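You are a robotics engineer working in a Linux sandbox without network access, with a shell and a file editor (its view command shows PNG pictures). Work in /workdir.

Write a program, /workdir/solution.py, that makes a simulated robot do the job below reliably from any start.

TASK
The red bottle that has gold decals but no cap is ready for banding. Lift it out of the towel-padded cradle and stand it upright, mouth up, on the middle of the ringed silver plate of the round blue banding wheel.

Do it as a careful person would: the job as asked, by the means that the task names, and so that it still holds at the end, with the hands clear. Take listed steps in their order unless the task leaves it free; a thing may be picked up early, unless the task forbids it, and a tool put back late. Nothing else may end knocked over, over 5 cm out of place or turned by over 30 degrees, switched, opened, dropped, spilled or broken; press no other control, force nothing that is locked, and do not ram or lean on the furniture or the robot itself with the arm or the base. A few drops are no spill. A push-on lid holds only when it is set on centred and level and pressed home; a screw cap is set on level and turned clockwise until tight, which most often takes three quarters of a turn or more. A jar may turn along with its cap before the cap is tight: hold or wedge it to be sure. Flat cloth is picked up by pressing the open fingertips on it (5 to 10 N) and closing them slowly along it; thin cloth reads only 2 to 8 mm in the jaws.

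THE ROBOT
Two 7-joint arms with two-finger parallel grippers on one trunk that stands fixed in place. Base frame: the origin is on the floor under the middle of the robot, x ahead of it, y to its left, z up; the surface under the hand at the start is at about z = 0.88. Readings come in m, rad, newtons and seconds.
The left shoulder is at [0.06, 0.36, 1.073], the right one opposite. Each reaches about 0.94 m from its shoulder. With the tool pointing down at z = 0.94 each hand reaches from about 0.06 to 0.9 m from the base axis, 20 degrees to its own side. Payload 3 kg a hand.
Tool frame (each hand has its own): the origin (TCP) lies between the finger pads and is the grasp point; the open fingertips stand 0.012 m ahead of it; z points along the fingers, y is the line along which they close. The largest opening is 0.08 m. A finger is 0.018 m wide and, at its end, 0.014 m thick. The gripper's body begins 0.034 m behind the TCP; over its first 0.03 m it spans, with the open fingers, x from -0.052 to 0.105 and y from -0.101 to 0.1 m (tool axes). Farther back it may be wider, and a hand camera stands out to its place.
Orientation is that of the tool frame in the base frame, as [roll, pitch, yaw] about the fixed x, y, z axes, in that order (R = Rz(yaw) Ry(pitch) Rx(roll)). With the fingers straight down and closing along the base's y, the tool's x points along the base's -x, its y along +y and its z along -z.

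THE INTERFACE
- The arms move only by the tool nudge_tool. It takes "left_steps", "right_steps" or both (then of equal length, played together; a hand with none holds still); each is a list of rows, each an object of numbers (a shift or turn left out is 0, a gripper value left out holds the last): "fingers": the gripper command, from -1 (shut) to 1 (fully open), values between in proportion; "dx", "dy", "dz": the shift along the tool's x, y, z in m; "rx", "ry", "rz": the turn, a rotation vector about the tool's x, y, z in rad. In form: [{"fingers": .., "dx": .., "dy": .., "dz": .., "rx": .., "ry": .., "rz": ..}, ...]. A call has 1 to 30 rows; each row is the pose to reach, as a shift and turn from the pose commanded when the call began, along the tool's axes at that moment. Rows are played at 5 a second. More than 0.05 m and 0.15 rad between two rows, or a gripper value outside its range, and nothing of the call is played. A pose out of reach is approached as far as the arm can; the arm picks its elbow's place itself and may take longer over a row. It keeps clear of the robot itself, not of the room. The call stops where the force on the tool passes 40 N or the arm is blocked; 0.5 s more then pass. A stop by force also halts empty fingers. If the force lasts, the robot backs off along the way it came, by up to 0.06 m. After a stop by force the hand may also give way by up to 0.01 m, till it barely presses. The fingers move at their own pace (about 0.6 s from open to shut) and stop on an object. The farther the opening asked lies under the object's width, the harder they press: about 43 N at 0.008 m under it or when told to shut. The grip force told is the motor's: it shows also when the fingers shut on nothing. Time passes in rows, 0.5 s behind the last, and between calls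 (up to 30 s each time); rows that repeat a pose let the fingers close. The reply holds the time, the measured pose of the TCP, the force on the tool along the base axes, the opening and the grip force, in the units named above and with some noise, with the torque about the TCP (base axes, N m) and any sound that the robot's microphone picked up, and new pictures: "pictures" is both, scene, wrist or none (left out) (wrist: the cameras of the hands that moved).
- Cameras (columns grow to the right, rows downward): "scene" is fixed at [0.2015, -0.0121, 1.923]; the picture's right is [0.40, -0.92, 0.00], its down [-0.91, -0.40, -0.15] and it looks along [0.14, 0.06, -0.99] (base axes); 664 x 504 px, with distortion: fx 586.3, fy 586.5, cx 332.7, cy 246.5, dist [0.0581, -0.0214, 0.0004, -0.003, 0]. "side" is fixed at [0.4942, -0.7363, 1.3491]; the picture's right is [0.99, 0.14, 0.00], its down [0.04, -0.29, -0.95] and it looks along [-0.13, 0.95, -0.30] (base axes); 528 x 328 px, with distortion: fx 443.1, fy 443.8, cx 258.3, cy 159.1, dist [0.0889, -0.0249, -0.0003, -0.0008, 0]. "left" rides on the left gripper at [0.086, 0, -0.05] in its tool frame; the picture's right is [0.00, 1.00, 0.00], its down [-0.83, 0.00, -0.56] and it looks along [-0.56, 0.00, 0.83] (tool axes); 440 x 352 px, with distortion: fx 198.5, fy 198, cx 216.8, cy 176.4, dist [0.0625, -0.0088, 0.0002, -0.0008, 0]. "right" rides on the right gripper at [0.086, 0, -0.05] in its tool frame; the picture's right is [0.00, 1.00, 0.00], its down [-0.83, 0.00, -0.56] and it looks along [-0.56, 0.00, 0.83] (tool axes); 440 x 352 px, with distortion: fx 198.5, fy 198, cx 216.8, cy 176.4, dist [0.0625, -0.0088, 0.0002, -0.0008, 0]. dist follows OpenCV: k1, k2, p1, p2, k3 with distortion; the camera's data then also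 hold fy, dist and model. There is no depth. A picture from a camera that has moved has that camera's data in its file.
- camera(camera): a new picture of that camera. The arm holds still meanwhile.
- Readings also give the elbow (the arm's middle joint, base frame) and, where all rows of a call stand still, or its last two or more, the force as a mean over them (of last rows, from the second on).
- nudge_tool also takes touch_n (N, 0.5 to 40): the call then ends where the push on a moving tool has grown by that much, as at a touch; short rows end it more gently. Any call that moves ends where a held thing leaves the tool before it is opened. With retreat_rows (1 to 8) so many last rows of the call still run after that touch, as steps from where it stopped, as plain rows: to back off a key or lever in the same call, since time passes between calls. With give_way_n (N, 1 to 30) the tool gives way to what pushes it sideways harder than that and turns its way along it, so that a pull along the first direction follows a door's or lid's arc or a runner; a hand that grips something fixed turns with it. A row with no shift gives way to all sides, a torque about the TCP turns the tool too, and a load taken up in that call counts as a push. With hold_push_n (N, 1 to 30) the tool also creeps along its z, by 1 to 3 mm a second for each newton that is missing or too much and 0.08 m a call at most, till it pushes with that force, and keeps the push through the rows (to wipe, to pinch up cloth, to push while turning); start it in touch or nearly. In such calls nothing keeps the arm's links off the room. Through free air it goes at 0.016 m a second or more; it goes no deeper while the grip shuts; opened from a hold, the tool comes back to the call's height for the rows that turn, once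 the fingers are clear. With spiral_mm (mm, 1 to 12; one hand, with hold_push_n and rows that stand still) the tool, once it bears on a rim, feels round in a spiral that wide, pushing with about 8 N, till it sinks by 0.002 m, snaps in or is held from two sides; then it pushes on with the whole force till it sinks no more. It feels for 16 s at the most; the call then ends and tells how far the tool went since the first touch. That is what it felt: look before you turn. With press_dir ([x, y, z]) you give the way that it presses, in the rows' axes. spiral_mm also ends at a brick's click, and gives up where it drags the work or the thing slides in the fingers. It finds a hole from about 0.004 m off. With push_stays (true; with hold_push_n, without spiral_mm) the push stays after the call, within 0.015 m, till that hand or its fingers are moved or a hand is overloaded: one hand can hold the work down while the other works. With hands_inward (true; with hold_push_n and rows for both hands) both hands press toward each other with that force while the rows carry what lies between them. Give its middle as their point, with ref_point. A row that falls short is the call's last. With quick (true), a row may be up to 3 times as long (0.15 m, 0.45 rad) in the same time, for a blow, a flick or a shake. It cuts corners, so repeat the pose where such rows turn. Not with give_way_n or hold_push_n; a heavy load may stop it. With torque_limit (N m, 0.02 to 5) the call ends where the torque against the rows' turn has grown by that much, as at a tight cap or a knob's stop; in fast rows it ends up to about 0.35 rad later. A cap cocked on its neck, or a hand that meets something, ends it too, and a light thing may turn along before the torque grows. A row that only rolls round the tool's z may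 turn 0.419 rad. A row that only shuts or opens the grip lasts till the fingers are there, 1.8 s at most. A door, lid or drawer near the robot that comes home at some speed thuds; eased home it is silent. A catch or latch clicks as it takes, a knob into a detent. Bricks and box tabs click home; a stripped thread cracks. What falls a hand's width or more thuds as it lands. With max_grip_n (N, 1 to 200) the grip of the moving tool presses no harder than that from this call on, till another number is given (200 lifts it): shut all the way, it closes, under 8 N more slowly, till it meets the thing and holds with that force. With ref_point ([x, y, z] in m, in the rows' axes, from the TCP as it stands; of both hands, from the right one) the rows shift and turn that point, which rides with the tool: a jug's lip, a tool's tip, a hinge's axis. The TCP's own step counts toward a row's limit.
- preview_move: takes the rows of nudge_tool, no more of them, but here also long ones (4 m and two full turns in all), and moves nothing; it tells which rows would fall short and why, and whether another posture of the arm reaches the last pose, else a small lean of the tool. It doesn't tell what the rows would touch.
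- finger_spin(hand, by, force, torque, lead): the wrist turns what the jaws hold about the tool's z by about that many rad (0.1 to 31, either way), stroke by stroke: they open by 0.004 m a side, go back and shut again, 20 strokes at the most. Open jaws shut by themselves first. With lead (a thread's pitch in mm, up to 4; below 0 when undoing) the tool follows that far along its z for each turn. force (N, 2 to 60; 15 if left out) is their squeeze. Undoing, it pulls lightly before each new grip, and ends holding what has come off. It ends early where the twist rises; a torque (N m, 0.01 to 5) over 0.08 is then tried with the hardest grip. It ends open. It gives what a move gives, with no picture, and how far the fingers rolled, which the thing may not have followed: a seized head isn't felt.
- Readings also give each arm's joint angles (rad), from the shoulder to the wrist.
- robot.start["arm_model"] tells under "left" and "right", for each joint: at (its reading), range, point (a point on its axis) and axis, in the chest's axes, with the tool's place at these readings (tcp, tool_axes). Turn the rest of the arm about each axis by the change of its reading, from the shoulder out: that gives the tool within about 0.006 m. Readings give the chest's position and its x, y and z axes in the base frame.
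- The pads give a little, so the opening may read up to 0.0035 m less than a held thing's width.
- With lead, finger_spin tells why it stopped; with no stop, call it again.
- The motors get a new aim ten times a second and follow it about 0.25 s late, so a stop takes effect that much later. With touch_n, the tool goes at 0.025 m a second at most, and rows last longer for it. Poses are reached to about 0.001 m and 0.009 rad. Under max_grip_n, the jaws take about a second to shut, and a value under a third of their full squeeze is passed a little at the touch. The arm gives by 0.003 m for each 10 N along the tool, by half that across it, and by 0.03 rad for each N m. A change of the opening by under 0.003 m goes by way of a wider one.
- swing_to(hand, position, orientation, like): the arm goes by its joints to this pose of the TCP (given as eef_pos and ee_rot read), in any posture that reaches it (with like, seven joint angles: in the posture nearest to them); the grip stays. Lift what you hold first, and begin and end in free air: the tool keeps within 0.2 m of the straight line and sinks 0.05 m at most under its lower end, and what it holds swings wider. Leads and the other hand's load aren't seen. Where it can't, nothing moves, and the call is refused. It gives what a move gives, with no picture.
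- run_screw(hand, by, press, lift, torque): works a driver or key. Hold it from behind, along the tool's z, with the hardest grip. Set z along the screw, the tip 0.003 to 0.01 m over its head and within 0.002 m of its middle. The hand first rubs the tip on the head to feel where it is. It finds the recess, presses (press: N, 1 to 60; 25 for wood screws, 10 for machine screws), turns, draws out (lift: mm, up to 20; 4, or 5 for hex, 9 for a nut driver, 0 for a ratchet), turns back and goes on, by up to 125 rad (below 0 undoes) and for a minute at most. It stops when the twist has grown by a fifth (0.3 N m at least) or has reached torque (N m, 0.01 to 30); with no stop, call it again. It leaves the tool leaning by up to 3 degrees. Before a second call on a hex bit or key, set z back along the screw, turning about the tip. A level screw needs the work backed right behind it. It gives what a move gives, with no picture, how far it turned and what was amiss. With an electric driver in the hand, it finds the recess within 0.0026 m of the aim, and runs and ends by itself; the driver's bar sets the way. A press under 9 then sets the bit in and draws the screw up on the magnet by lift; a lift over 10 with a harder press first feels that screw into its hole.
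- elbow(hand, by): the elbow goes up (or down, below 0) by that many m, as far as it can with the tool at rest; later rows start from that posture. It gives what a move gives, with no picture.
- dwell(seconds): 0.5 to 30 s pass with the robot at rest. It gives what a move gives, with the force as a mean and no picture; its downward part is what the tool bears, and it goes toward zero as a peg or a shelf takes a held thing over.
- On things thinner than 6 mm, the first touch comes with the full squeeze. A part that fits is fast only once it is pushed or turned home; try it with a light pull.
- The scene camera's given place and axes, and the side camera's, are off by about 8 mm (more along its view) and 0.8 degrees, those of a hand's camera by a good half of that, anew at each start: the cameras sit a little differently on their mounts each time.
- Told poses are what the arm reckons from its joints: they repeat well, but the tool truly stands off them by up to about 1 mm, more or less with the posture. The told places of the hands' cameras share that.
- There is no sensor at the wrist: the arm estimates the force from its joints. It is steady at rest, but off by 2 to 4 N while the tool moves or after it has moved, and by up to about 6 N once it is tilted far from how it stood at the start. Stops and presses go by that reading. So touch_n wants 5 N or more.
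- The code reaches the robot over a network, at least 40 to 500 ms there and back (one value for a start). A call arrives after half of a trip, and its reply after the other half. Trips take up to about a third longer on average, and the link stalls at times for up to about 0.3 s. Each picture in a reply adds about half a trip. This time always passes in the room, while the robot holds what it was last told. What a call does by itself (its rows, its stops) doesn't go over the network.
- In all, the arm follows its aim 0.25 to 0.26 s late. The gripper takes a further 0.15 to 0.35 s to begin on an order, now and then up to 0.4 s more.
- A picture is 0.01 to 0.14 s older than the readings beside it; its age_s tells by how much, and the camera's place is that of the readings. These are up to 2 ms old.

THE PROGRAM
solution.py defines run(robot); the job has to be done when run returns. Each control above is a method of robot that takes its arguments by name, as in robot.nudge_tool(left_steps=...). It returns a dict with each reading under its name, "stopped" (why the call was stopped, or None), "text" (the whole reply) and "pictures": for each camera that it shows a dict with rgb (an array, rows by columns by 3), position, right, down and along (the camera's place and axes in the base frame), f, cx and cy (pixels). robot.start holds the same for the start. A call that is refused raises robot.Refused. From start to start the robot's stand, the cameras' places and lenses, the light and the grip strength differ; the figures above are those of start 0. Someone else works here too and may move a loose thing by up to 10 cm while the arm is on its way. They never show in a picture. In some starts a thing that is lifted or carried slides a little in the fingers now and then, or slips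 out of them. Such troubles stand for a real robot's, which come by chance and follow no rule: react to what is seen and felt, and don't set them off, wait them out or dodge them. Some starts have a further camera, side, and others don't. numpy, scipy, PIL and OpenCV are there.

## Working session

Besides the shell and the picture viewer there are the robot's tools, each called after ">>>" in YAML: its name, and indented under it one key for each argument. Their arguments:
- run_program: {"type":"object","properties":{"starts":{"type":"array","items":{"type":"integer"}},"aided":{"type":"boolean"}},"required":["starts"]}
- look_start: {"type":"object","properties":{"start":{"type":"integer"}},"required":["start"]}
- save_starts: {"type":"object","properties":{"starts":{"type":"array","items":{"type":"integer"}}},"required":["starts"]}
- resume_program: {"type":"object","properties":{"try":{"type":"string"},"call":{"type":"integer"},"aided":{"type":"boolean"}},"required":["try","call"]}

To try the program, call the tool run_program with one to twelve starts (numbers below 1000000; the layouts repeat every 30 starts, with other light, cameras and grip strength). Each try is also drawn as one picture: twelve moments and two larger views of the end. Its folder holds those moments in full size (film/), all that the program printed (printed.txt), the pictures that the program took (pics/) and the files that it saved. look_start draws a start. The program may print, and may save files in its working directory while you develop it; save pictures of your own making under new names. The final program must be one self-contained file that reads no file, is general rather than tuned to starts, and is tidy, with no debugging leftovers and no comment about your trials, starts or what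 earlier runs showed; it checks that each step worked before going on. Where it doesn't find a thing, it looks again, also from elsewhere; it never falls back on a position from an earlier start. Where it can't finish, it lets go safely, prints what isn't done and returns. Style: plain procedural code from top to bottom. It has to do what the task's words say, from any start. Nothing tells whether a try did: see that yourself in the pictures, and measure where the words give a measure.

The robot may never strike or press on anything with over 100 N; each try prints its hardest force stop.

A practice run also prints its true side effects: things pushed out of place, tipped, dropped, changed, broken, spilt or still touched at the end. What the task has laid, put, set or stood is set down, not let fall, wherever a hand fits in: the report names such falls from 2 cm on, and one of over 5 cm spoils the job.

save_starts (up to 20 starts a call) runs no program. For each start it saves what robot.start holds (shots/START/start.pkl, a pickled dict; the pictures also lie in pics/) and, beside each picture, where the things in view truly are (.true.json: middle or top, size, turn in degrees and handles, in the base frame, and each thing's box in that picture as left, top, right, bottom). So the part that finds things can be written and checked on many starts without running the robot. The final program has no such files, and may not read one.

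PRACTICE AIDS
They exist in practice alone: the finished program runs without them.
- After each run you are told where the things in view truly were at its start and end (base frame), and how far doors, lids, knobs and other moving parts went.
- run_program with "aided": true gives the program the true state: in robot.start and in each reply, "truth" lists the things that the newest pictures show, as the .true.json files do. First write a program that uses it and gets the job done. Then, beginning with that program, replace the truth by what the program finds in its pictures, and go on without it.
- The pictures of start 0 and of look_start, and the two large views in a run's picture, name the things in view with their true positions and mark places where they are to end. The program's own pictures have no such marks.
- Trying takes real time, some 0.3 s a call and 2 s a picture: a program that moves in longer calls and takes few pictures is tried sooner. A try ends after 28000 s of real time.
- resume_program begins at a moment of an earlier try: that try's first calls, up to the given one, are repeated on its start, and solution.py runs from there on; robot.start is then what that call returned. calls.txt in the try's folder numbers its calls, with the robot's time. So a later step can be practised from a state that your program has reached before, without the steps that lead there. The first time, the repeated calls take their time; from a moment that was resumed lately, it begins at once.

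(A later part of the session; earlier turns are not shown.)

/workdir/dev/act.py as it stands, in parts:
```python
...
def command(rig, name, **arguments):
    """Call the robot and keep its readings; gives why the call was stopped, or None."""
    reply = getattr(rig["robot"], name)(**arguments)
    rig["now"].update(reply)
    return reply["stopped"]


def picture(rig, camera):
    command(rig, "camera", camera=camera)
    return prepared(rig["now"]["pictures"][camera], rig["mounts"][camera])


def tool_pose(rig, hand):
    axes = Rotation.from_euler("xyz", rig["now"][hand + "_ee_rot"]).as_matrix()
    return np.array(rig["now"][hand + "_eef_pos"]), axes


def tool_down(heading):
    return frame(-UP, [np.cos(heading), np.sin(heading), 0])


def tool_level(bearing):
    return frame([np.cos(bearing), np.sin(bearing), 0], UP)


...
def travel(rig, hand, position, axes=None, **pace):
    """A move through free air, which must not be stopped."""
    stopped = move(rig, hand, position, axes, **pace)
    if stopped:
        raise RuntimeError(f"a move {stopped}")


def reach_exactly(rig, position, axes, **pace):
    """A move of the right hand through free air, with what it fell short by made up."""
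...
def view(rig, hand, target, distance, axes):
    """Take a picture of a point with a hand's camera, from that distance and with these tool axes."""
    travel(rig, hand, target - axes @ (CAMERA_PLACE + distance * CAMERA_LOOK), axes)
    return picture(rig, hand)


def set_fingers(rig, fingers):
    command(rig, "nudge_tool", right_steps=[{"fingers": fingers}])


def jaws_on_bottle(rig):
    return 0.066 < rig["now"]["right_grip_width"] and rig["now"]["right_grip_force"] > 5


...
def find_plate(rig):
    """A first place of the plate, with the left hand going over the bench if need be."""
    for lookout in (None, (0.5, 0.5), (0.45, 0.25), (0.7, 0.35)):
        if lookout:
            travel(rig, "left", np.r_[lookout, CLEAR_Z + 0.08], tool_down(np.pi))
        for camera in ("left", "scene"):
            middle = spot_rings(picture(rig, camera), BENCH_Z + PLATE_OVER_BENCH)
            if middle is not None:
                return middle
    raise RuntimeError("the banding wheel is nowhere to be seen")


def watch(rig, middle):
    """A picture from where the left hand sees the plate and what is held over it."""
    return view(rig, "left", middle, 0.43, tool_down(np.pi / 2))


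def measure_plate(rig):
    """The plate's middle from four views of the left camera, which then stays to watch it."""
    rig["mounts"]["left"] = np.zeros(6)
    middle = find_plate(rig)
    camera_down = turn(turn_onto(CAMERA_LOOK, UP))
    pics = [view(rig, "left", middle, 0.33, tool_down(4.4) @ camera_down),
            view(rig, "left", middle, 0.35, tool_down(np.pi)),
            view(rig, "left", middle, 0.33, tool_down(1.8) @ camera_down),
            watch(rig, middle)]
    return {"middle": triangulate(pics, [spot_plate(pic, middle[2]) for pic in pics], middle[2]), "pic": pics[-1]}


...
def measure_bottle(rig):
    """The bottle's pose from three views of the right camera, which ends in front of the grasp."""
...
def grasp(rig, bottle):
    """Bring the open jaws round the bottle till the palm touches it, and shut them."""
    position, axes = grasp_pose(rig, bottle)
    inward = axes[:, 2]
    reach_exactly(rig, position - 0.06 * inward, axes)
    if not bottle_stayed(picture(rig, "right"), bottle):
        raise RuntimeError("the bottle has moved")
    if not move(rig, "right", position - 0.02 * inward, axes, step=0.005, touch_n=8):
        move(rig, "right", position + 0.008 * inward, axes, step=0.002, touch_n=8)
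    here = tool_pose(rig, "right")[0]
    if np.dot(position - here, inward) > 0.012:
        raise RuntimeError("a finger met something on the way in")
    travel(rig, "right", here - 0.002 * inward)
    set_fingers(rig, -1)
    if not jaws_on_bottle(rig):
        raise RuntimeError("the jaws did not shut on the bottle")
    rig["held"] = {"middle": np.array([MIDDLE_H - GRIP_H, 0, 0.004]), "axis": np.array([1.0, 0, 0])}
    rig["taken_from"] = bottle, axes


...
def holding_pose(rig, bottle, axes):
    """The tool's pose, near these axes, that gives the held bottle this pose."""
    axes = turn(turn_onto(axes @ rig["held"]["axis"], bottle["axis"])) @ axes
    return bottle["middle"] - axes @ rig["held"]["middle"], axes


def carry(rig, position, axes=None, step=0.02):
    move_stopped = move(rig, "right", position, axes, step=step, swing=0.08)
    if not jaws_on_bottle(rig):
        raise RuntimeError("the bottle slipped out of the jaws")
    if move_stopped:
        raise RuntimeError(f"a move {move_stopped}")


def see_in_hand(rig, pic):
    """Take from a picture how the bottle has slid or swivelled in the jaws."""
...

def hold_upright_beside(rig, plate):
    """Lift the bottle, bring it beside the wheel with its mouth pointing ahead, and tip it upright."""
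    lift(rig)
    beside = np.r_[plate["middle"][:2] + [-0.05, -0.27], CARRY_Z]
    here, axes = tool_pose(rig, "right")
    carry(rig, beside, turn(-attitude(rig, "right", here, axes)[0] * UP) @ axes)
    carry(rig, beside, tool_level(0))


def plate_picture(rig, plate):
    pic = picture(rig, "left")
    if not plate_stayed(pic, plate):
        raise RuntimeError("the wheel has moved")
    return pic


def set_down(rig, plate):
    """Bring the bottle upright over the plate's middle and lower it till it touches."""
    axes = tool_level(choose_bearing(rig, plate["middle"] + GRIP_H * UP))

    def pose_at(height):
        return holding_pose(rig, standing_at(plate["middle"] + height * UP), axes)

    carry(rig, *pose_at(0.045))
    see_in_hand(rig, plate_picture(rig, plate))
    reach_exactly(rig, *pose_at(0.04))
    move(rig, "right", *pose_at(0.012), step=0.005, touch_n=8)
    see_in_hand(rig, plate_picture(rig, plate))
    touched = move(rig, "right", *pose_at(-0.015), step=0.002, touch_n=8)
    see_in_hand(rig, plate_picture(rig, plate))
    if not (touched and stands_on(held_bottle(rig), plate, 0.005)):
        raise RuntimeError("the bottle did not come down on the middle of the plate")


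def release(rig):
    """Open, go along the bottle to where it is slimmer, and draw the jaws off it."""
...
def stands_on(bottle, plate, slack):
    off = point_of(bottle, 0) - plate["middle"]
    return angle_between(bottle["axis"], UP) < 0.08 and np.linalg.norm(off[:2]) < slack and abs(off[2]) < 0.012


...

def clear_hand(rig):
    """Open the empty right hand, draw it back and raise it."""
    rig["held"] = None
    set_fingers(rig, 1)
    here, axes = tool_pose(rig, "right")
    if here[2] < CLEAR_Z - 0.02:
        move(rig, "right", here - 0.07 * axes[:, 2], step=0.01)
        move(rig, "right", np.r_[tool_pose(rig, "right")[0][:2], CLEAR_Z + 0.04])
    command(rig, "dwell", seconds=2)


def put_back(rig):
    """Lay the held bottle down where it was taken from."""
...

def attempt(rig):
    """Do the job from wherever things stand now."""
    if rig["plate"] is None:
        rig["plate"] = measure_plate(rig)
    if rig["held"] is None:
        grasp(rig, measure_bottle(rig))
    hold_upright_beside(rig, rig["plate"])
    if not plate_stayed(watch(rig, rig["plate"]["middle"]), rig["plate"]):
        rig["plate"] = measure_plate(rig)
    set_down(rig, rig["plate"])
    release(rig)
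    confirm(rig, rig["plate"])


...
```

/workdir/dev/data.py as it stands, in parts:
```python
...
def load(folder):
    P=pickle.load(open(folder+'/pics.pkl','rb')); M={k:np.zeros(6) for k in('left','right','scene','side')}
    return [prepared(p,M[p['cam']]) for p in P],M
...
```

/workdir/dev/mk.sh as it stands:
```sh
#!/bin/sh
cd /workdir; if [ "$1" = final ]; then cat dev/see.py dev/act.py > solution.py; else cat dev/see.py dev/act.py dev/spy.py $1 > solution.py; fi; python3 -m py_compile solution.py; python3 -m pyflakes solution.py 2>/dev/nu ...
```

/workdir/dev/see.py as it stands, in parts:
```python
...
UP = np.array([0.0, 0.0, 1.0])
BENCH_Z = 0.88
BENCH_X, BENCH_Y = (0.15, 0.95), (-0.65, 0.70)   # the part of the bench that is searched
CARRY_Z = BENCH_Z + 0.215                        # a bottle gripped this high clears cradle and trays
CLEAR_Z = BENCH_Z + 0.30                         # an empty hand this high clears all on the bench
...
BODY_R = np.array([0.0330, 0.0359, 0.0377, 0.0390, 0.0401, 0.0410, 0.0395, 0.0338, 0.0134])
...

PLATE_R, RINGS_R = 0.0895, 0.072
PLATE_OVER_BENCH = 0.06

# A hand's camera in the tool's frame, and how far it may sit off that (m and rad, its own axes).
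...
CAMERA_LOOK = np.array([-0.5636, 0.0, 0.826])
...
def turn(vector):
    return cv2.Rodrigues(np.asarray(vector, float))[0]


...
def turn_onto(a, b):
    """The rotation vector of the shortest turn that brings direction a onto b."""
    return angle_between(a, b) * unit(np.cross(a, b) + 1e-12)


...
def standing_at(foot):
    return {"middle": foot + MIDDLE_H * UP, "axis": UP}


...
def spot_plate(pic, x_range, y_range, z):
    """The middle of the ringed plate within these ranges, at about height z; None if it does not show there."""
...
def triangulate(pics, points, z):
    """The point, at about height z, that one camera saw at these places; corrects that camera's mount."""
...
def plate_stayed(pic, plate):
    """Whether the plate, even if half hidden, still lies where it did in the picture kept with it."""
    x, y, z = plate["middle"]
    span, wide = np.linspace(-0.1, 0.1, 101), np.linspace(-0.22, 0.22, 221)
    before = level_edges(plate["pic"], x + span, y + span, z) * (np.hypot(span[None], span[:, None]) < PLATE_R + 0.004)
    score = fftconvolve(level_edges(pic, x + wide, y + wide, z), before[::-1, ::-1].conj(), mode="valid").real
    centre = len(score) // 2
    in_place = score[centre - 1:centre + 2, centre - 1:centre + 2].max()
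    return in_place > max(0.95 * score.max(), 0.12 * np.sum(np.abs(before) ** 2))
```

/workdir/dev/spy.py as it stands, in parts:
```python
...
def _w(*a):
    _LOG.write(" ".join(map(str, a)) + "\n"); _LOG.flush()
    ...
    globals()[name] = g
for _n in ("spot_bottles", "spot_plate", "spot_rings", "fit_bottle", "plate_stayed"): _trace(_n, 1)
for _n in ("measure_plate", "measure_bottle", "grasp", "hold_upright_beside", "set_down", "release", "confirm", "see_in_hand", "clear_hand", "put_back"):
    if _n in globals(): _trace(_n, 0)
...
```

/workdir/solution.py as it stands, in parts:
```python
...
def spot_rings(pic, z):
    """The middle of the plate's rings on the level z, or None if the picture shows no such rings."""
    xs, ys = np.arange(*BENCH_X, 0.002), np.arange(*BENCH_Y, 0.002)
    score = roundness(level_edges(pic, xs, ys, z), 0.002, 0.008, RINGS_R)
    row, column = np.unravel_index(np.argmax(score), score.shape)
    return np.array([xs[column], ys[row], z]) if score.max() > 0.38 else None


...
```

```bash
cd /workdir && python3 - <<'E'
s=open('dev/see.py').read()
s=s.replace("max(0.95 * score.max(), 0.12","max(0.85 * score.max(), 0.12")
open('dev/see.py','w').write(s)
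a=open('dev/act.py').read()
def rep(old,new):
    global a
    assert a.count(old)==1,old
    a=a.replace(old,new)
rep('''    return 0.066 < rig["now"]["right_grip_width"] and rig["now"]["right_grip_force"] > 5''',
    '''    return rig["now"]["right_grip_width"] > 0.02 and rig["now"]["right_grip_force"] > 5''')
rep('''    for lookout in (None, (0.5, 0.5), (0.45, 0.25), (0.7, 0.35)):
        if lookout:
            travel(rig, "left", np.r_[lookout, CLEAR_Z + 0.08], tool_down(np.pi))
        for camera in ("left", "scene"):
            middle = spot_rings(picture(rig, camera), BENCH_Z + PLATE_OVER_BENCH)
            if middle is not None:
                return middle
''','''    for lookout in (None, (0.5, 0.5), (0.45, 0.25), (0.7, 0.35)):
        if lookout:
            travel(rig, "left", np.r_[lookout, CLEAR_Z + 0.08], tool_down(np.pi))
        for camera in ("left", "scene"):
            middle = spot_plate(picture(rig, camera), BENCH_X, BENCH_Y, PLATE_Z)
            if middle is not None:
                return np.r_[middle[:2], PLATE_Z]
''')
rep('''def measure_plate(rig):
    """The plate's middle from four views of the left camera, which then stays to watch it."""
    rig["mounts"]["left"] = np.zeros(6)
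    middle = find_plate(rig)
    camera_down = turn(turn_onto(CAMERA_LOOK, UP))
    pics = [view(rig, "left", middle, 0.33, tool_down(4.4) @ camera_down),
            view(rig, "left", middle, 0.35, tool_down(np.pi)),
            view(rig, "left", middle, 0.33, tool_down(1.8) @ camera_down),
            watch(rig, middle)]
    return {"middle": triangulate(pics, [spot_plate(pic, middle[2]) for pic in pics], middle[2]), "pic": pics[-1]}
''','''def measure_plate(rig, near):
    """The plate's middle from four views of the left camera, which then stays to watch it."""
    rig["mounts"]["left"] = np.zeros(6)
    camera_down = turn(turn_onto(CAMERA_LOOK, UP))
    pics = [view(rig, "left", near, 0.33, tool_down(4.4) @ camera_down),
            view(rig, "left", near, 0.35, tool_down(np.pi)),
            view(rig, "left", near, 0.33, tool_down(1.8) @ camera_down),
            watch(rig, near)]
    points = [spot_plate(pic, near[0] + [-0.03, 0.03], near[1] + [-0.03, 0.03], near[2]) for pic in pics]
    if any(point is None for point in points):
        raise RuntimeError("the plate was lost from sight")
    return {"middle": triangulate(pics, points, near[2]), "pic": pics[-1]}
''')
rep('''    if not jaws_on_bottle(rig):
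        raise RuntimeError("the jaws did not shut on the bottle")''','''    if not jaws_on_bottle(rig) or rig["now"]["right_grip_width"] < 2 * BODY_R[0]:
        raise RuntimeError("the jaws did not shut on the bottle's body")''')
rep('''def hold_upright_beside(rig, plate):
    """Lift the bottle, bring it beside the wheel with its mouth pointing ahead, and tip it upright."""
    lift(rig)
    beside = np.r_[plate["middle"][:2] + [-0.05, -0.27], CARRY_Z]
''','''def hold_upright_beside(rig, point):
    """Lift the bottle, bring it to the right of a point with its mouth pointing ahead, and tip it upright."""
    lift(rig)
    beside = np.r_[point[:2] + [-0.05, -0.27], CARRY_Z]
''')
rep('''    carry(rig, *pose_at(0.045))
    see_in_hand(rig, plate_picture(rig, plate))
    reach_exactly(rig, *pose_at(0.04))
''','''    carry(rig, *pose_at(0.065))
    see_in_hand(rig, plate_picture(rig, plate))
    reach_exactly(rig, *pose_at(0.035), step=0.01)
''')
rep('''def clear_hand(rig):
    """Open the empty right hand, draw it back and raise it."""
    rig["held"] = None
    set_fingers(rig, 1)
''','''def collect_self(rig):
    """Let things settle. Unless it still holds the bottle, open the right hand, draw it back and raise it."""
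    command(rig, "dwell", seconds=2)
    if rig["held"] and jaws_on_bottle(rig):
        return
    rig["held"] = None
    set_fingers(rig, 1)
''')
rep('''CLEAR_Z + 0.04])
    command(rig, "dwell", seconds=2)
''','''CLEAR_Z + 0.04])
''')
a=a[:a.index('def attempt(rig):')]+'''# ---------------------------------------------------------------- the job

def attempt(rig):
    """Do the job from wherever things stand now."""
    if rig["plate"] is None:
        rig["plate"] = measure_plate(rig, find_plate(rig))
    if rig["held"] is None:
        bottle = measure_bottle(rig)
        if stands_on(bottle, rig["plate"], 0.006) and plate_stayed(watch(rig, rig["plate"]["middle"]), rig["plate"]):
            return
        grasp(rig, bottle)
    hold_upright_beside(rig, rig["plate"]["middle"])
    if not plate_stayed(watch(rig, rig["plate"]["middle"]), rig["plate"]):
        moved_to = find_plate(rig)
        hold_upright_beside(rig, moved_to)
        rig["plate"] = measure_plate(rig, moved_to)
    set_down(rig, rig["plate"])
    release(rig)
    confirm(rig, rig["plate"])


def run(robot):
    cameras = [name for name in ("scene", "side", "right", "left") if name in robot.start["pictures"]]
    rig = {"robot": robot, "now": dict(robot.start), "mounts": {name: np.zeros(6) for name in cameras},
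           "plate": None, "held": None, "taken_from": None}
    for setbacks in range(6):
        try:
            if setbacks:
                regroup(rig)
            attempt(rig)
            print("Done: the bottle stands upright on the middle of the banding wheel.")
            return
        except (RuntimeError, robot.Refused) as setback:
            print(f"Setback: {setback}.")
    try:
        regroup(rig)
        if rig["held"]:
            put_back(rig)
    except (RuntimeError, robot.Refused) as setback:
        print(f"The right hand could not be freed: {setback}.")
    print("Not done: the bottle is not confirmed to stand on the middle of the banding wheel.")
'''
a=a.replace("collect_self","regroup")
open('dev/act.py','w').write(a)
s=open('dev/see.py').read()
s=s.replace('''PLATE_R, RINGS_R = 0.0895, 0.072
PLATE_OVER_BENCH = 0.06
''','''PLATE_R, RINGS_R = 0.0895, 0.072
PLATE_Z = BENCH_Z + 0.06   # roughly, from the wheel's height; the views and the touch tell it finely
''')
open('dev/see.py','w').write(s)
p=open('dev/spy.py').read()
p=p.replace('"spot_rings", ','').replace('"clear_hand"','"regroup"')
open('dev/spy.py','w').write(p)
E
cat > dev/fault.py <<'E'

# ======== fault injection (development only)
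_F = {"n": 0}
def _once(key):
    if _F.get(key): return False
    _F[key] = True; return True
def _drop(rig):
    _w("!!!! DROP"); rig["robot"].nudge_tool(right_steps=[{"fingers": 1}, {"fingers": 1}, {"fingers": 1}])
    command(rig, "nudge_tool", right_steps=[{"fingers": -1}])
    raise RuntimeError("injected drop")
_lift0, _hub0, _sd0, _mp0, _conf0, _att0 = lift, hold_upright_beside, set_down, measure_plate, confirm, attempt
def _mode(rig):
    return _MODES.get(round(rig["robot"].start["right_eef_pos"][0], 4), "")
def lift(rig):
    if _mode(rig) == "lift" and _once("lift"):
        carry(rig, tool_pose(rig, "right")[0] + 0.04 * UP, step=0.012); _drop(rig)
    if _mode(rig) == "top" and _once("top"):
        _lift0(rig); _drop(rig)
    _lift0(rig)
def hold_upright_beside(rig, point):
    if _mode(rig) == "flat" and _once("flat"):
        _lift0(rig); carry(rig, np.r_[point[:2] + [-0.05, -0.27], CARRY_Z]); _drop(rig)
    _hub0(rig, point)
    if _mode(rig) == "upright" and _once("upright"): _drop(rig)
def set_down(rig, plate):
    if _mode(rig) == "never": raise RuntimeError("injected")
    if _mode(rig) == "hover" and _once("hover"):
        carry(rig, *holding_pose(rig, standing_at(plate["middle"] + 0.06 * UP), tool_level(0.35))); _drop(rig)
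    if _mode(rig) == "off" and _once("off"):
        ps = globals()["plate_stayed"]; globals()["plate_stayed"] = lambda *a: True
        _sd0(rig, dict(plate, middle=plate["middle"] + [0.02, -0.025, 0])); globals()["plate_stayed"] = ps
        return
    _sd0(rig, plate)
def measure_plate(rig, near):
    p = _mp0(rig, near)
    if _mode(rig) in ("moved+", "moved-") and _once("moved"):
        d = np.array([0.03, 0.095, 0]) * (1 if _mode(rig) == "moved+" else -1)
        p = {"middle": p["middle"] + d, "pic": dict(p["pic"], position=p["pic"]["position"] + d)}
    return p
def confirm(rig, plate):
    if _mode(rig) == "doubt" and _once("doubt"): raise RuntimeError("injected doubt")
    _conf0(rig, plate)
E
cat > dev/mkfault.py <<'E'
import sys,pickle,os
m={round(pickle.load(open(f'shots/{a.split(":")[0]}/start.pkl','rb'))['right_eef_pos'][0],4):a.split(':')[1] for a in sys.argv[1:]}
assert len(m)==len(sys.argv)-1
open('dev/fault_now.py','w').write(open('dev/fault.py').read()+f'_MODES = {({float(k):v for k,v in m.items()})}\n')
os.system('dev/mk.sh dev/fault_now.py'); print(m)
E
python3 dev/mkfault.py 30:off 31:lift 32:flat 33:moved+ 34:doubt 35:never
```

```text
827 solution.py
{0.6005: 'off', 0.5415: 'lift', 0.4785: 'flat', 0.4805: 'moved+', 0.4707: 'doubt', 0.5406: 'never'}
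```

>>> run_program:
  starts: [30,31,32,33,34,35]
  aided: true

```text
start 30: the program ran to its end; ended at 154 s after 131 calls; force stops 0; side effects: none; picture: runs/013_start30/film.png
truly, at the start (base frame, m): decorated bottle middle [0.376, -0.107, 0.97], turned -65.0 degrees; banding wheel top [0.45, 0.25, 0.943], turned -90.0 degrees; lid middle [0.475, 0.515, 1.09], turned -90.0 degrees; seal decal middle [0.602, -0.105, 0.936], its own corners [[0.59, -0.085, 0.937], [0.581, -0.117, 0.937], [0.614, -0.126, 0.936], [0.623, -0.093, 0.936]], 100% lying open; white tray liner middle [0.628, -0.078, 0.937], its own corners [[0.484, 0.057, 0.945], [0.484, -0.213, 0.946], [0.773, -0.213, 0.936], [0.773, 0.057, 0.936]], 100% lying open; decal tray middle [0.641, -0.078, 0.938], turned -90.0 degrees; seal decal middle [0.6, -0.16, 0.936], its own corners [[0.58, -0.146, 0.936], [0.586, -0.18, 0.936], [0.62, -0.174, 0.937], [0.614, -0.14, 0.936]], 100% lying open; band decal middle [0.547, -0.06, 0.936], its own corners [[0.527, 0.027, 0.937], [0.531, -0.149, 0.937], [0.567, -0.148, 0.937], [0.563, 0.028, 0.937]], 100% lying open; name decal middle [0.595, -0.01, 0.936], its own corners [[0.576, -0.054, 0.936], [0.608, -0.056, 0.937], [0.614, 0.034, 0.936], [0.582, 0.036, 0.936]], 100% lying open; seal decal middle [0.548, -0.184, 0.936], its own corners [[0.525, -0.178, 0.937], [0.542, -0.207, 0.936], [0.571, -0.19, 0.937], [0.554, -0.161, 0.936]], 100% lying open; lid middle [0.585, 0.575, 1.083], turned -90.0 degrees; name decal sheet middle [0.702, -0.055, 0.937], its own corners [[0.631, 0.047, 0.937], [0.638, -0.162, 0.937], [0.773, -0.158, 0.937], [0.766, 0.052, 0.936]], 100% lying open; seal decal middle [0.66, -0.189, 0.936],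 its own corners [[0.645, -0.17, 0.937], [0.641, -0.204, 0.936], [0.675, -0.208, 0.937], [0.679, -0.174, 0.937]], 100% lying open; grey tub middle [0.626, -0.034, 0.906], turned -90.0 degrees; pink tub middle [0.59, -0.178, 0.906], turned -101.0 degrees; banding wheel plate middle [0.45, 0.25, 0.938], turned to -0.0 degrees (shut 0.0, open 360.0)
truly, at the end (base frame, m): decorated bottle middle [0.451, 0.251, 1.045], turned -3.0 degrees; banding wheel top [0.45, 0.25, 0.943], turned -79.0 degrees; banding wheel plate middle [0.45, 0.25, 0.938], turned to 11.0 degrees (shut 0.0, open 360.0); banding wheel middle [0.45, 0.25, 0.9], turned -90.0 degrees; lid middle [0.475, 0.515, 1.09], turned -90.0 degrees; large rubber squeegee middle [0.449, 0.099, 0.883], turned -76.0 degrees; lid middle [0.585, 0.575, 1.083], turned -90.0 degrees; drinking flask middle [0.475, 0.515, 0.989], turned -90.0 degrees; bottle swab middle [0.456, 0.399, 0.886], turned 15.0 degrees; blue towel middle [0.305, -0.097, 0.914], its own corners [[0.353, -0.034, 0.905], [0.355, -0.162, 0.914], [0.352, -0.155, 0.923], [0.345, -0.025, 0.911]], 51% lying open; wipe sachet middle [0.519, 0.456, 0.882]; lid middle [0.68, 0.59, 1.083], turned -50.0 degrees; name decal middle [0.595, -0.01, 0.936], its own corners [[0.576, -0.054, 0.936], [0.608, -0.056, 0.937], [0.614, 0.034, 0.936], [0.582, 0.036, 0.936]], 100% lying open; water bottle middle [0.585, 0.575, 0.984], turned -90.0 degrees; band decal middle [0.547, -0.06, 0.936], its own corners [[0.527, 0.027, 0.937], [0.531, -0.149, 0.937], [0.567, -0.148, 0.937], [0.563, 0.028, 0.937]], 100% lying open; grey tub middle [0.626, -0.034, 0.906], turned -90.0 degrees
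truly, parts that move: banding wheel plate turns from 0 (shut) to 360 (open) degrees: -0 at the start, -0.9 to 13.4 on the way, 11 at the end
Setback: the bottle is not seen standing on the middle of the plate.
Setback: the right hand cannot get there from the side.
Done: the bottle stands upright on the middle of the banding wheel.

start 31: the program ran to its end; ended at 98 s after 65 calls; force stops 0; side effects: none; picture: runs/013_start31/film.png
truly, at the start (base frame, m): decorated bottle middle [0.426, -0.107, 0.97], turned -65.0 degrees; banding wheel top [0.5, 0.25, 0.943], turned -90.0 degrees; lid middle [0.525, 0.515, 1.09], turned -90.0 degrees; banding wheel plate middle [0.5, 0.25, 0.938], turned to -0.0 degrees (shut 0.0, open 360.0); seal decal middle [0.598, -0.184, 0.936], its own corners [[0.575, -0.178, 0.937], [0.592, -0.207, 0.936], [0.621, -0.19, 0.937], [0.604, -0.161, 0.936]], 100% lying open; lid middle [0.635, 0.575, 1.083], turned -90.0 degrees; seal decal middle [0.65, -0.16, 0.936], its own corners [[0.63, -0.146, 0.936], [0.636, -0.18, 0.936], [0.67, -0.174, 0.937], [0.664, -0.14, 0.936]], 100% lying open; seal decal middle [0.652, -0.105, 0.936], its own corners [[0.64, -0.085, 0.937], [0.631, -0.118, 0.937], [0.664, -0.126, 0.936], [0.673, -0.093, 0.936]], 100% lying open; band decal middle [0.597, -0.06, 0.936], its own corners [[0.577, 0.027, 0.937], [0.581, -0.149, 0.937], [0.617, -0.148, 0.937], [0.613, 0.028, 0.937]], 100% lying open; drinking flask middle [0.525, 0.515, 0.989], turned -90.0 degrees; pink tub middle [0.64, -0.178, 0.906], turned -101.0 degrees; seal decal middle [0.71, -0.189, 0.936], its own corners [[0.695, -0.17, 0.937], [0.691, -0.204, 0.936], [0.725, -0.208, 0.937], [0.729, -0.174,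 0.937]], 100% lying open; lid middle [0.73, 0.59, 1.083], turned -50.0 degrees; white tray liner middle [0.678, -0.078, 0.937], its own corners [[0.534, 0.057, 0.945], [0.534, -0.213, 0.946], [0.823, -0.213, 0.936], [0.823, 0.057, 0.936]], 100% lying open; banding wheel middle [0.5, 0.25, 0.9], turned -90.0 degrees; band decal sheet middle [0.515, -0.339, 0.923], its own corners [[0.399, -0.233, 0.922], [0.383, -0.422, 0.923], [0.632, -0.444, 0.923], [0.648, -0.255, 0.923]], 100% lying open
truly, at the end (base frame, m): decorated bottle middle [0.501, 0.252, 1.045], turned -10.0 degrees; banding wheel top [0.5, 0.25, 0.943], turned -90.0 degrees; banding wheel plate middle [0.5, 0.25, 0.938], turned to 0.5 degrees (shut 0.0, open 360.0); banding wheel middle [0.5, 0.25, 0.9], turned -90.0 degrees; lid middle [0.525, 0.515, 1.09], turned -90.0 degrees; large rubber squeegee middle [0.499, 0.099, 0.883], turned -76.0 degrees; lid middle [0.635, 0.575, 1.083], turned -90.0 degrees; drinking flask middle [0.525, 0.515, 0.989], turned -90.0 degrees; bottle swab middle [0.506, 0.399, 0.886], turned 15.0 degrees; blue towel middle [0.355, -0.097, 0.914], its own corners [[0.403, -0.034, 0.904], [0.405, -0.162, 0.914], [0.402, -0.155, 0.923], [0.394, -0.025, 0.911]], 52% lying open; wipe sachet middle [0.569, 0.456, 0.882]; lid middle [0.73, 0.59, 1.083], turned -50.0 degrees; name decal middle [0.645, -0.01, 0.936], its own corners [[0.626, -0.054, 0.936], [0.658, -0.056, 0.937], [0.664, 0.034, 0.936], [0.632, 0.036, 0.936]], 100% lying open; water bottle middle [0.635, 0.575, 0.984], turned -90.0 degrees; band decal middle [0.597, -0.06, 0.936], its own corners [[0.577, 0.027, 0.937], [0.581, -0.149, 0.937], [0.617, -0.148, 0.937], [0.613, 0.028, 0.937]], 100% lying open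; grey tub middle [0.676, -0.034, 0.906], turned -90.0 degrees
truly, parts that move: banding wheel plate turns from 0 (shut) to 360 (open) degrees: -0 at the start, -0 to 0.5 on the way, 0.5 at the end
Setback: injected drop.
Done: the bottle stands upright on the middle of the banding wheel.

start 32: the program ran to its end; ended at 124 s after 95 calls; force stops 0; side effects: work bottle was dropped, not set down; decorated bottle was let fall 15 cm into its place; picture: runs/013_start32/film.png
truly, at the start (base frame, m): decorated bottle middle [0.476, -0.107, 0.97], turned -65.0 degrees; banding wheel top [0.55, 0.25, 0.943], turned -90.0 degrees; lid middle [0.575, 0.515, 1.09], turned -90.0 degrees; blue towel middle [0.405, -0.097, 0.914], its own corners [[0.453, -0.034, 0.905], [0.455, -0.162, 0.914], [0.452, -0.155, 0.923], [0.445, -0.025, 0.911]], 51% lying open; banding wheel plate middle [0.55, 0.25, 0.938], turned to -0.0 degrees (shut 0.0, open 360.0); band decal middle [0.647, -0.06, 0.936], its own corners [[0.627, 0.027, 0.937], [0.631, -0.149, 0.937], [0.667, -0.148, 0.937], [0.663, 0.028, 0.937]], 100% lying open; seal decal middle [0.648, -0.184, 0.936], its own corners [[0.625, -0.178, 0.937], [0.642, -0.207, 0.936], [0.671, -0.19, 0.937], [0.654, -0.161, 0.936]], 100% lying open; seal decal middle [0.702, -0.105, 0.936], its own corners [[0.69, -0.085, 0.937], [0.681, -0.118, 0.937], [0.714, -0.126, 0.936], [0.723, -0.093, 0.936]], 100% lying open; name decal middle [0.695, -0.01, 0.936], its own corners [[0.676, -0.054, 0.936], [0.708, -0.056, 0.937], [0.714, 0.034, 0.936], [0.682, 0.036, 0.936]], 100% lying open; seal decal middle [0.7, -0.16, 0.936], its own corners [[0.68, -0.146, 0.936], [0.686, -0.18, 0.936], [0.72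, -0.174, 0.937], [0.714, -0.14, 0.936]], 100% lying open; banding wheel middle [0.55, 0.25, 0.9], turned -90.0 degrees; drinking flask middle [0.575, 0.515, 0.989], turned -90.0 degrees; small rubber squeegee middle [0.427, -0.227, 0.883], turned 180.0 degrees; white tray liner middle [0.728, -0.078, 0.937], its own corners [[0.584, 0.057, 0.945], [0.584, -0.213, 0.946], [0.873, -0.213, 0.936], [0.873, 0.057, 0.936]], 100% lying open; pink tub middle [0.69, -0.178, 0.906], turned -101.0 degrees; decal tray middle [0.741, -0.078, 0.938], turned -90.0 degrees
truly, at the end (base frame, m): decorated bottle middle [0.451, 0.053, 0.919], turned -145.0 degrees; banding wheel top [0.55, 0.25, 0.943], turned -90.0 degrees; lid middle [0.575, 0.515, 1.09], turned -90.0 degrees; lid middle [0.685, 0.575, 1.083], turned -90.0 degrees; drinking flask middle [0.575, 0.515, 0.989], turned -90.0 degrees; lid middle [0.78, 0.59, 1.083], turned -50.0 degrees; water bottle middle [0.685, 0.575, 0.984], turned -90.0 degrees; blue towel middle [0.406, -0.095, 0.914], its own corners [[0.454, -0.034, 0.903], [0.455, -0.162, 0.914], [0.458, -0.148, 0.922], [0.443, -0.023, 0.903]], 51% lying open; water bottle middle [0.78, 0.59, 0.984], turned -50.0 degrees; wipe sachet middle [0.619, 0.456, 0.882]; bottle swab middle [0.556, 0.399, 0.886], turned 15.0 degrees; sponge middle [0.44, 0.6, 0.896]; large rubber squeegee middle [0.549, 0.099, 0.883], turned -76.0 degrees; band decal middle [0.641, -0.06, 0.94], its own corners [[0.62, 0.027, 0.946], [0.626, -0.149, 0.94], [0.662, -0.147, 0.937], [0.656, 0.028, 0.942]], 100% lying open; banding wheel plate middle [0.55, 0.25, 0.938], turned to -0.0 degrees (shut 0.0, open 360.0); name decal middle [0.687, -0.009, 0.937], its own corners [[0.669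, -0.053, 0.936], [0.701, -0.055, 0.937], [0.706, 0.034, 0.937], [0.674, 0.036, 0.94]], 100% lying open
truly, parts that move: banding wheel plate turns from 0 (shut) to 360 (open) degrees: -0 at the start, -0 to -0 on the way, -0 at the end
Setback: injected drop.
Setback: the bottle was lost from sight.
Setback: the bottle was lost from sight.
Setback: the bottle was lost from sight.
Setback: the bottle was lost from sight.
Setback: the bottle was lost from sight.
Not done: the bottle is not confirmed to stand on the middle of the banding wheel.

start 33: the program ran to its end; ended at 90 s after 57 calls; force stops 0; side effects: none; picture: runs/013_start33/film.png
truly, at the start (base frame, m): decorated bottle middle [0.376, -0.107, 0.97], turned -65.0 degrees; banding wheel top [0.45, 0.25, 0.943], turned -90.0 degrees; lid middle [0.475, 0.515, 1.09], turned -90.0 degrees; drinking flask middle [0.475, 0.515, 0.989], turned -90.0 degrees; lid middle [0.585, 0.575, 1.083], turned -90.0 degrees; banding wheel plate middle [0.45, 0.25, 0.938], turned to -0.0 degrees (shut 0.0, open 360.0); band decal middle [0.547, -0.06, 0.936], its own corners [[0.527, 0.028, 0.937], [0.531, -0.148, 0.937], [0.567, -0.147, 0.937], [0.563, 0.028, 0.937]], 100% lying open; name decal middle [0.595, -0.01, 0.936], its own corners [[0.576, -0.054, 0.936], [0.608, -0.056, 0.937], [0.614, 0.034, 0.936], [0.582, 0.036, 0.936]], 100% lying open; seal decal middle [0.602, -0.105, 0.936], its own corners [[0.59, -0.084, 0.937], [0.581, -0.117, 0.937], [0.614, -0.126, 0.936], [0.623, -0.093, 0.936]], 100% lying open; seal decal middle [0.548, -0.184, 0.936], its own corners [[0.525, -0.178, 0.937], [0.542, -0.207, 0.936], [0.571, -0.19, 0.937], [0.554, -0.161, 0.936]],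 100% lying open; white tray liner middle [0.628, -0.078, 0.937], its own corners [[0.484, 0.057, 0.945], [0.484, -0.213, 0.946], [0.773, -0.213, 0.936], [0.773, 0.057, 0.936]], 100% lying open; bottle swab middle [0.456, 0.399, 0.886], turned 15.0 degrees; seal decal middle [0.6, -0.16, 0.936], its own corners [[0.58, -0.146, 0.936], [0.586, -0.18, 0.936], [0.62, -0.174, 0.937], [0.614, -0.14, 0.936]], 100% lying open; decal tray middle [0.641, -0.078, 0.938], turned -90.0 degrees; banding wheel middle [0.45, 0.25, 0.9], turned -90.0 degrees; wipe sachet middle [0.519, 0.456, 0.882]
truly, at the end (base frame, m): decorated bottle middle [0.45, 0.251, 1.045], turned -18.0 degrees; banding wheel top [0.45, 0.25, 0.943], turned -90.0 degrees; banding wheel plate middle [0.45, 0.25, 0.938], turned to -0.5 degrees (shut 0.0, open 360.0); banding wheel middle [0.45, 0.25, 0.9], turned -90.0 degrees; lid middle [0.475, 0.515, 1.09], turned -90.0 degrees; large rubber squeegee middle [0.449, 0.099, 0.883], turned -76.0 degrees; lid middle [0.585, 0.575, 1.083], turned -90.0 degrees; drinking flask middle [0.475, 0.515, 0.989], turned -90.0 degrees; bottle swab middle [0.456, 0.399, 0.886], turned 15.0 degrees; blue towel middle [0.305, -0.097, 0.914], its own corners [[0.353, -0.034, 0.905], [0.355, -0.162, 0.914], [0.352, -0.155, 0.923], [0.345, -0.025, 0.911]], 51% lying open; lid middle [0.68, 0.59, 1.083], turned -50.0 degrees; wipe sachet middle [0.519, 0.456, 0.882]; water bottle middle [0.585, 0.575, 0.984], turned -90.0 degrees; name decal middle [0.595, -0.01, 0.936], its own corners [[0.576, -0.054, 0.936], [0.608, -0.056, 0.937], [0.614, 0.034, 0.936], [0.582, 0.036, 0.936]], 100% lying open; band decal middle [0.547, -0.06, 0.936], its own corners [[0.527, 0.028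, 0.937], [0.531, -0.148, 0.937], [0.567, -0.147, 0.937], [0.563, 0.028, 0.937]], 100% lying open; grey tub middle [0.626, -0.034, 0.906], turned -90.0 degrees
truly, parts that move: banding wheel plate turns from 0 (shut) to 360 (open) degrees: -0 at the start, -0.5 to -0 on the way, -0.5 at the end
Done: the bottle stands upright on the middle of the banding wheel.

start 34: the program ran to its end; ended at 106 s after 75 calls; force stops 0; side effects: none; picture: runs/013_start34/film.png
truly, at the start (base frame, m): decorated bottle middle [0.426, -0.107, 0.97], turned -65.0 degrees; banding wheel top [0.5, 0.25, 0.943], turned -90.0 degrees; lid middle [0.525, 0.515, 1.09], turned -90.0 degrees; banding wheel plate middle [0.5, 0.25, 0.938], turned to -0.0 degrees (shut 0.0, open 360.0); band decal middle [0.597, -0.06, 0.936], its own corners [[0.577, 0.028, 0.937], [0.581, -0.148, 0.937], [0.617, -0.147, 0.937], [0.613, 0.028, 0.937]], 100% lying open; seal decal middle [0.598, -0.184, 0.936], its own corners [[0.575, -0.178, 0.937], [0.592, -0.207, 0.936], [0.621, -0.19, 0.937], [0.604, -0.161, 0.936]], 100% lying open; lid middle [0.635, 0.575, 1.083], turned -90.0 degrees; drinking flask middle [0.525, 0.515, 0.989], turned -90.0 degrees; banding wheel middle [0.5, 0.25, 0.9], turned -90.0 degrees; blue towel middle [0.355, -0.097, 0.914], its own corners [[0.403, -0.033, 0.905], [0.405, -0.162, 0.914], [0.402, -0.154, 0.923], [0.395, -0.025, 0.911]], 51% lying open; seal decal middle [0.652, -0.105, 0.936], its own corners [[0.64, -0.084, 0.937], [0.631, -0.117, 0.937], [0.664, -0.126, 0.936], [0.673, -0.093, 0.936]], 100% lying open; seal decal middle [0.65, -0.16, 0.936], its own corners [[0.63, -0.146, 0.936], [0.636, -0.18, 0.936], [0.67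, -0.174, 0.937], [0.664, -0.14, 0.936]], 100% lying open; name decal middle [0.645, -0.01, 0.936], its own corners [[0.626, -0.054, 0.936], [0.658, -0.056, 0.937], [0.664, 0.034, 0.936], [0.632, 0.036, 0.936]], 100% lying open; bottle swab middle [0.506, 0.399, 0.886], turned 15.0 degrees; white tray liner middle [0.678, -0.078, 0.937], its own corners [[0.534, 0.057, 0.945], [0.534, -0.213, 0.946], [0.823, -0.213, 0.936], [0.823, 0.057, 0.936]], 100% lying open; pink tub middle [0.64, -0.177, 0.906], turned -101.0 degrees
truly, at the end (base frame, m): decorated bottle middle [0.499, 0.253, 1.045], turned -13.0 degrees; banding wheel top [0.5, 0.25, 0.943], turned -90.0 degrees; lid middle [0.525, 0.515, 1.09], turned -90.0 degrees; lid middle [0.635, 0.575, 1.083], turned -90.0 degrees; drinking flask middle [0.525, 0.515, 0.989], turned -90.0 degrees; banding wheel plate middle [0.5, 0.25, 0.938], turned to -0.0 degrees (shut 0.0, open 360.0); lid middle [0.73, 0.59, 1.083], turned -50.0 degrees; water bottle middle [0.635, 0.575, 0.984], turned -90.0 degrees; banding wheel middle [0.5, 0.25, 0.9], turned -90.0 degrees; bottle swab middle [0.506, 0.399, 0.886], turned 15.0 degrees; wipe sachet middle [0.569, 0.456, 0.882]; large rubber squeegee middle [0.499, 0.099, 0.883], turned -76.0 degrees; water bottle middle [0.73, 0.59, 0.984], turned -50.0 degrees; sponge middle [0.39, 0.6, 0.896]; name decal middle [0.645, -0.01, 0.936], its own corners [[0.626, -0.054, 0.936], [0.658, -0.056, 0.937], [0.664, 0.034, 0.936], [0.632, 0.036, 0.936]], 100% lying open; band decal middle [0.597, -0.06, 0.936], its own corners [[0.577, 0.028, 0.937], [0.581, -0.148, 0.937], [0.617, -0.147, 0.937], [0.613, 0.028, 0.937]], 100% lying open
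truly, parts that move: banding wheel plate turns from 0 (shut) to 360 (open) degrees: -0 at the start, -0.1 to 0.2 on the way, -0 at the end; kettle lid turns from 0 (shut) to 82 (open) degrees: -0 at the start, -0 to -0 on the way, -0 at the end; kettle switch turns from 0 (shut) to 14 (open) degrees: 0 at the start, 0 to 0 on the way, 0 at the end
Setback: injected doubt.
Done: the bottle stands upright on the middle of the banding wheel.

start 35: the program ran to its end; ended at 100 s after 70 calls; force stops 0; side effects: none; picture: runs/013_start35/film.png
truly, at the start (base frame, m): decorated bottle middle [0.476, -0.107, 0.97], turned -65.0 degrees; banding wheel top [0.55, 0.25, 0.943], turned -90.0 degrees; lid middle [0.575, 0.515, 1.09], turned -90.0 degrees; banding wheel plate middle [0.55, 0.25, 0.938], turned to -0.0 degrees (shut 0.0, open 360.0); band decal middle [0.647, -0.06, 0.936], its own corners [[0.627, 0.027, 0.937], [0.631, -0.149, 0.937], [0.667, -0.148, 0.937], [0.663, 0.028, 0.937]], 100% lying open; seal decal middle [0.648, -0.184, 0.936], its own corners [[0.625, -0.178, 0.937], [0.642, -0.207, 0.936], [0.671, -0.19, 0.937], [0.654, -0.161, 0.936]], 100% lying open; seal decal middle [0.702, -0.105, 0.936], its own corners [[0.69, -0.085, 0.937], [0.681, -0.118, 0.937], [0.714, -0.126, 0.936], [0.723, -0.093, 0.936]], 100% lying open; drinking flask middle [0.575, 0.515, 0.989], turned -90.0 degrees; seal decal middle [0.7, -0.16, 0.936], its own corners [[0.68, -0.146, 0.936], [0.686, -0.18, 0.936], [0.72, -0.174, 0.937], [0.714, -0.14, 0.936]], 100% lying open; blue towel middle [0.405, -0.097, 0.914], its own corners [[0.453, -0.034, 0.905], [0.455, -0.162, 0.914], [0.452, -0.155, 0.923], [0.445, -0.025, 0.911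]], 51% lying open; name decal middle [0.695, -0.01, 0.936], its own corners [[0.676, -0.054, 0.936], [0.708, -0.056, 0.937], [0.714, 0.034, 0.936], [0.682, 0.036, 0.936]], 100% lying open; white tray liner middle [0.728, -0.078, 0.937], its own corners [[0.584, 0.057, 0.945], [0.584, -0.213, 0.946], [0.873, -0.213, 0.936], [0.873, 0.057, 0.936]], 100% lying open; banding wheel middle [0.55, 0.25, 0.9], turned -90.0 degrees; pink tub middle [0.69, -0.178, 0.906], turned -101.0 degrees; decal tray middle [0.741, -0.078, 0.938], turned -90.0 degrees; lid middle [0.685, 0.575, 1.083], turned -90.0 degrees
truly, at the end (base frame, m): decorated bottle middle [0.476, -0.107, 0.97], turned -65.0 degrees; banding wheel top [0.55, 0.25, 0.943], turned -90.0 degrees; blue towel middle [0.405, -0.097, 0.914], its own corners [[0.453, -0.034, 0.905], [0.455, -0.162, 0.914], [0.452, -0.155, 0.923], [0.444, -0.025, 0.912]], 51% lying open; lid middle [0.575, 0.515, 1.09], turned -90.0 degrees; small rubber squeegee middle [0.427, -0.227, 0.883], turned 180.0 degrees; lid middle [0.685, 0.575, 1.083], turned -90.0 degrees; gold stripe decal middle [0.391, -0.293, 0.88], its own corners [[0.391, -0.187, 0.88], [0.384, -0.398, 0.88], [0.391, -0.398, 0.88], [0.398, -0.187, 0.88]], 100% lying open; band decal middle [0.647, -0.06, 0.936], its own corners [[0.627, 0.027, 0.937], [0.631, -0.149, 0.937], [0.667, -0.148, 0.937], [0.663, 0.028, 0.937]], 100% lying open; drinking flask middle [0.575, 0.515, 0.989], turned -90.0 degrees; seal decal middle [0.648, -0.184, 0.936], its own corners [[0.625, -0.178, 0.937], [0.642, -0.207, 0.936], [0.671, -0.19, 0.937], [0.654, -0.161, 0.936]], 100% lying open; large rubber squeegee middle [0.549, 0.099, 0.883], turned -76.0 degrees; band decal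 sheet middle [0.565, -0.339, 0.923], its own corners [[0.449, -0.233, 0.922], [0.433, -0.422, 0.923], [0.682, -0.444, 0.923], [0.698, -0.255, 0.923]], 100% lying open; seal decal middle [0.702, -0.105, 0.936], its own corners [[0.69, -0.085, 0.937], [0.681, -0.118, 0.937], [0.714, -0.126, 0.936], [0.723, -0.093, 0.936]], 100% lying open; band decal sheet middle [0.566, -0.346, 0.922], its own corners [[0.444, -0.248, 0.922], [0.438, -0.438, 0.923], [0.688, -0.444, 0.923], [0.693, -0.255, 0.923]], 100% lying open; seal decal middle [0.7, -0.16, 0.936], its own corners [[0.68, -0.146, 0.936], [0.686, -0.18, 0.936], [0.72, -0.174, 0.937], [0.714, -0.14, 0.936]], 100% lying open; lid middle [0.78, 0.59, 1.083], turned -50.0 degrees
truly, parts that move: banding wheel plate turns from 0 (shut) to 360 (open) degrees: -0 at the start, -0 to -0 on the way, -0 at the end
Setback: injected.
Setback: injected.
Setback: injected.
Setback: injected.
Setback: injected.
Setback: injected.
Not done: the bottle is not confirmed to stand on the middle of the banding wheel.
```

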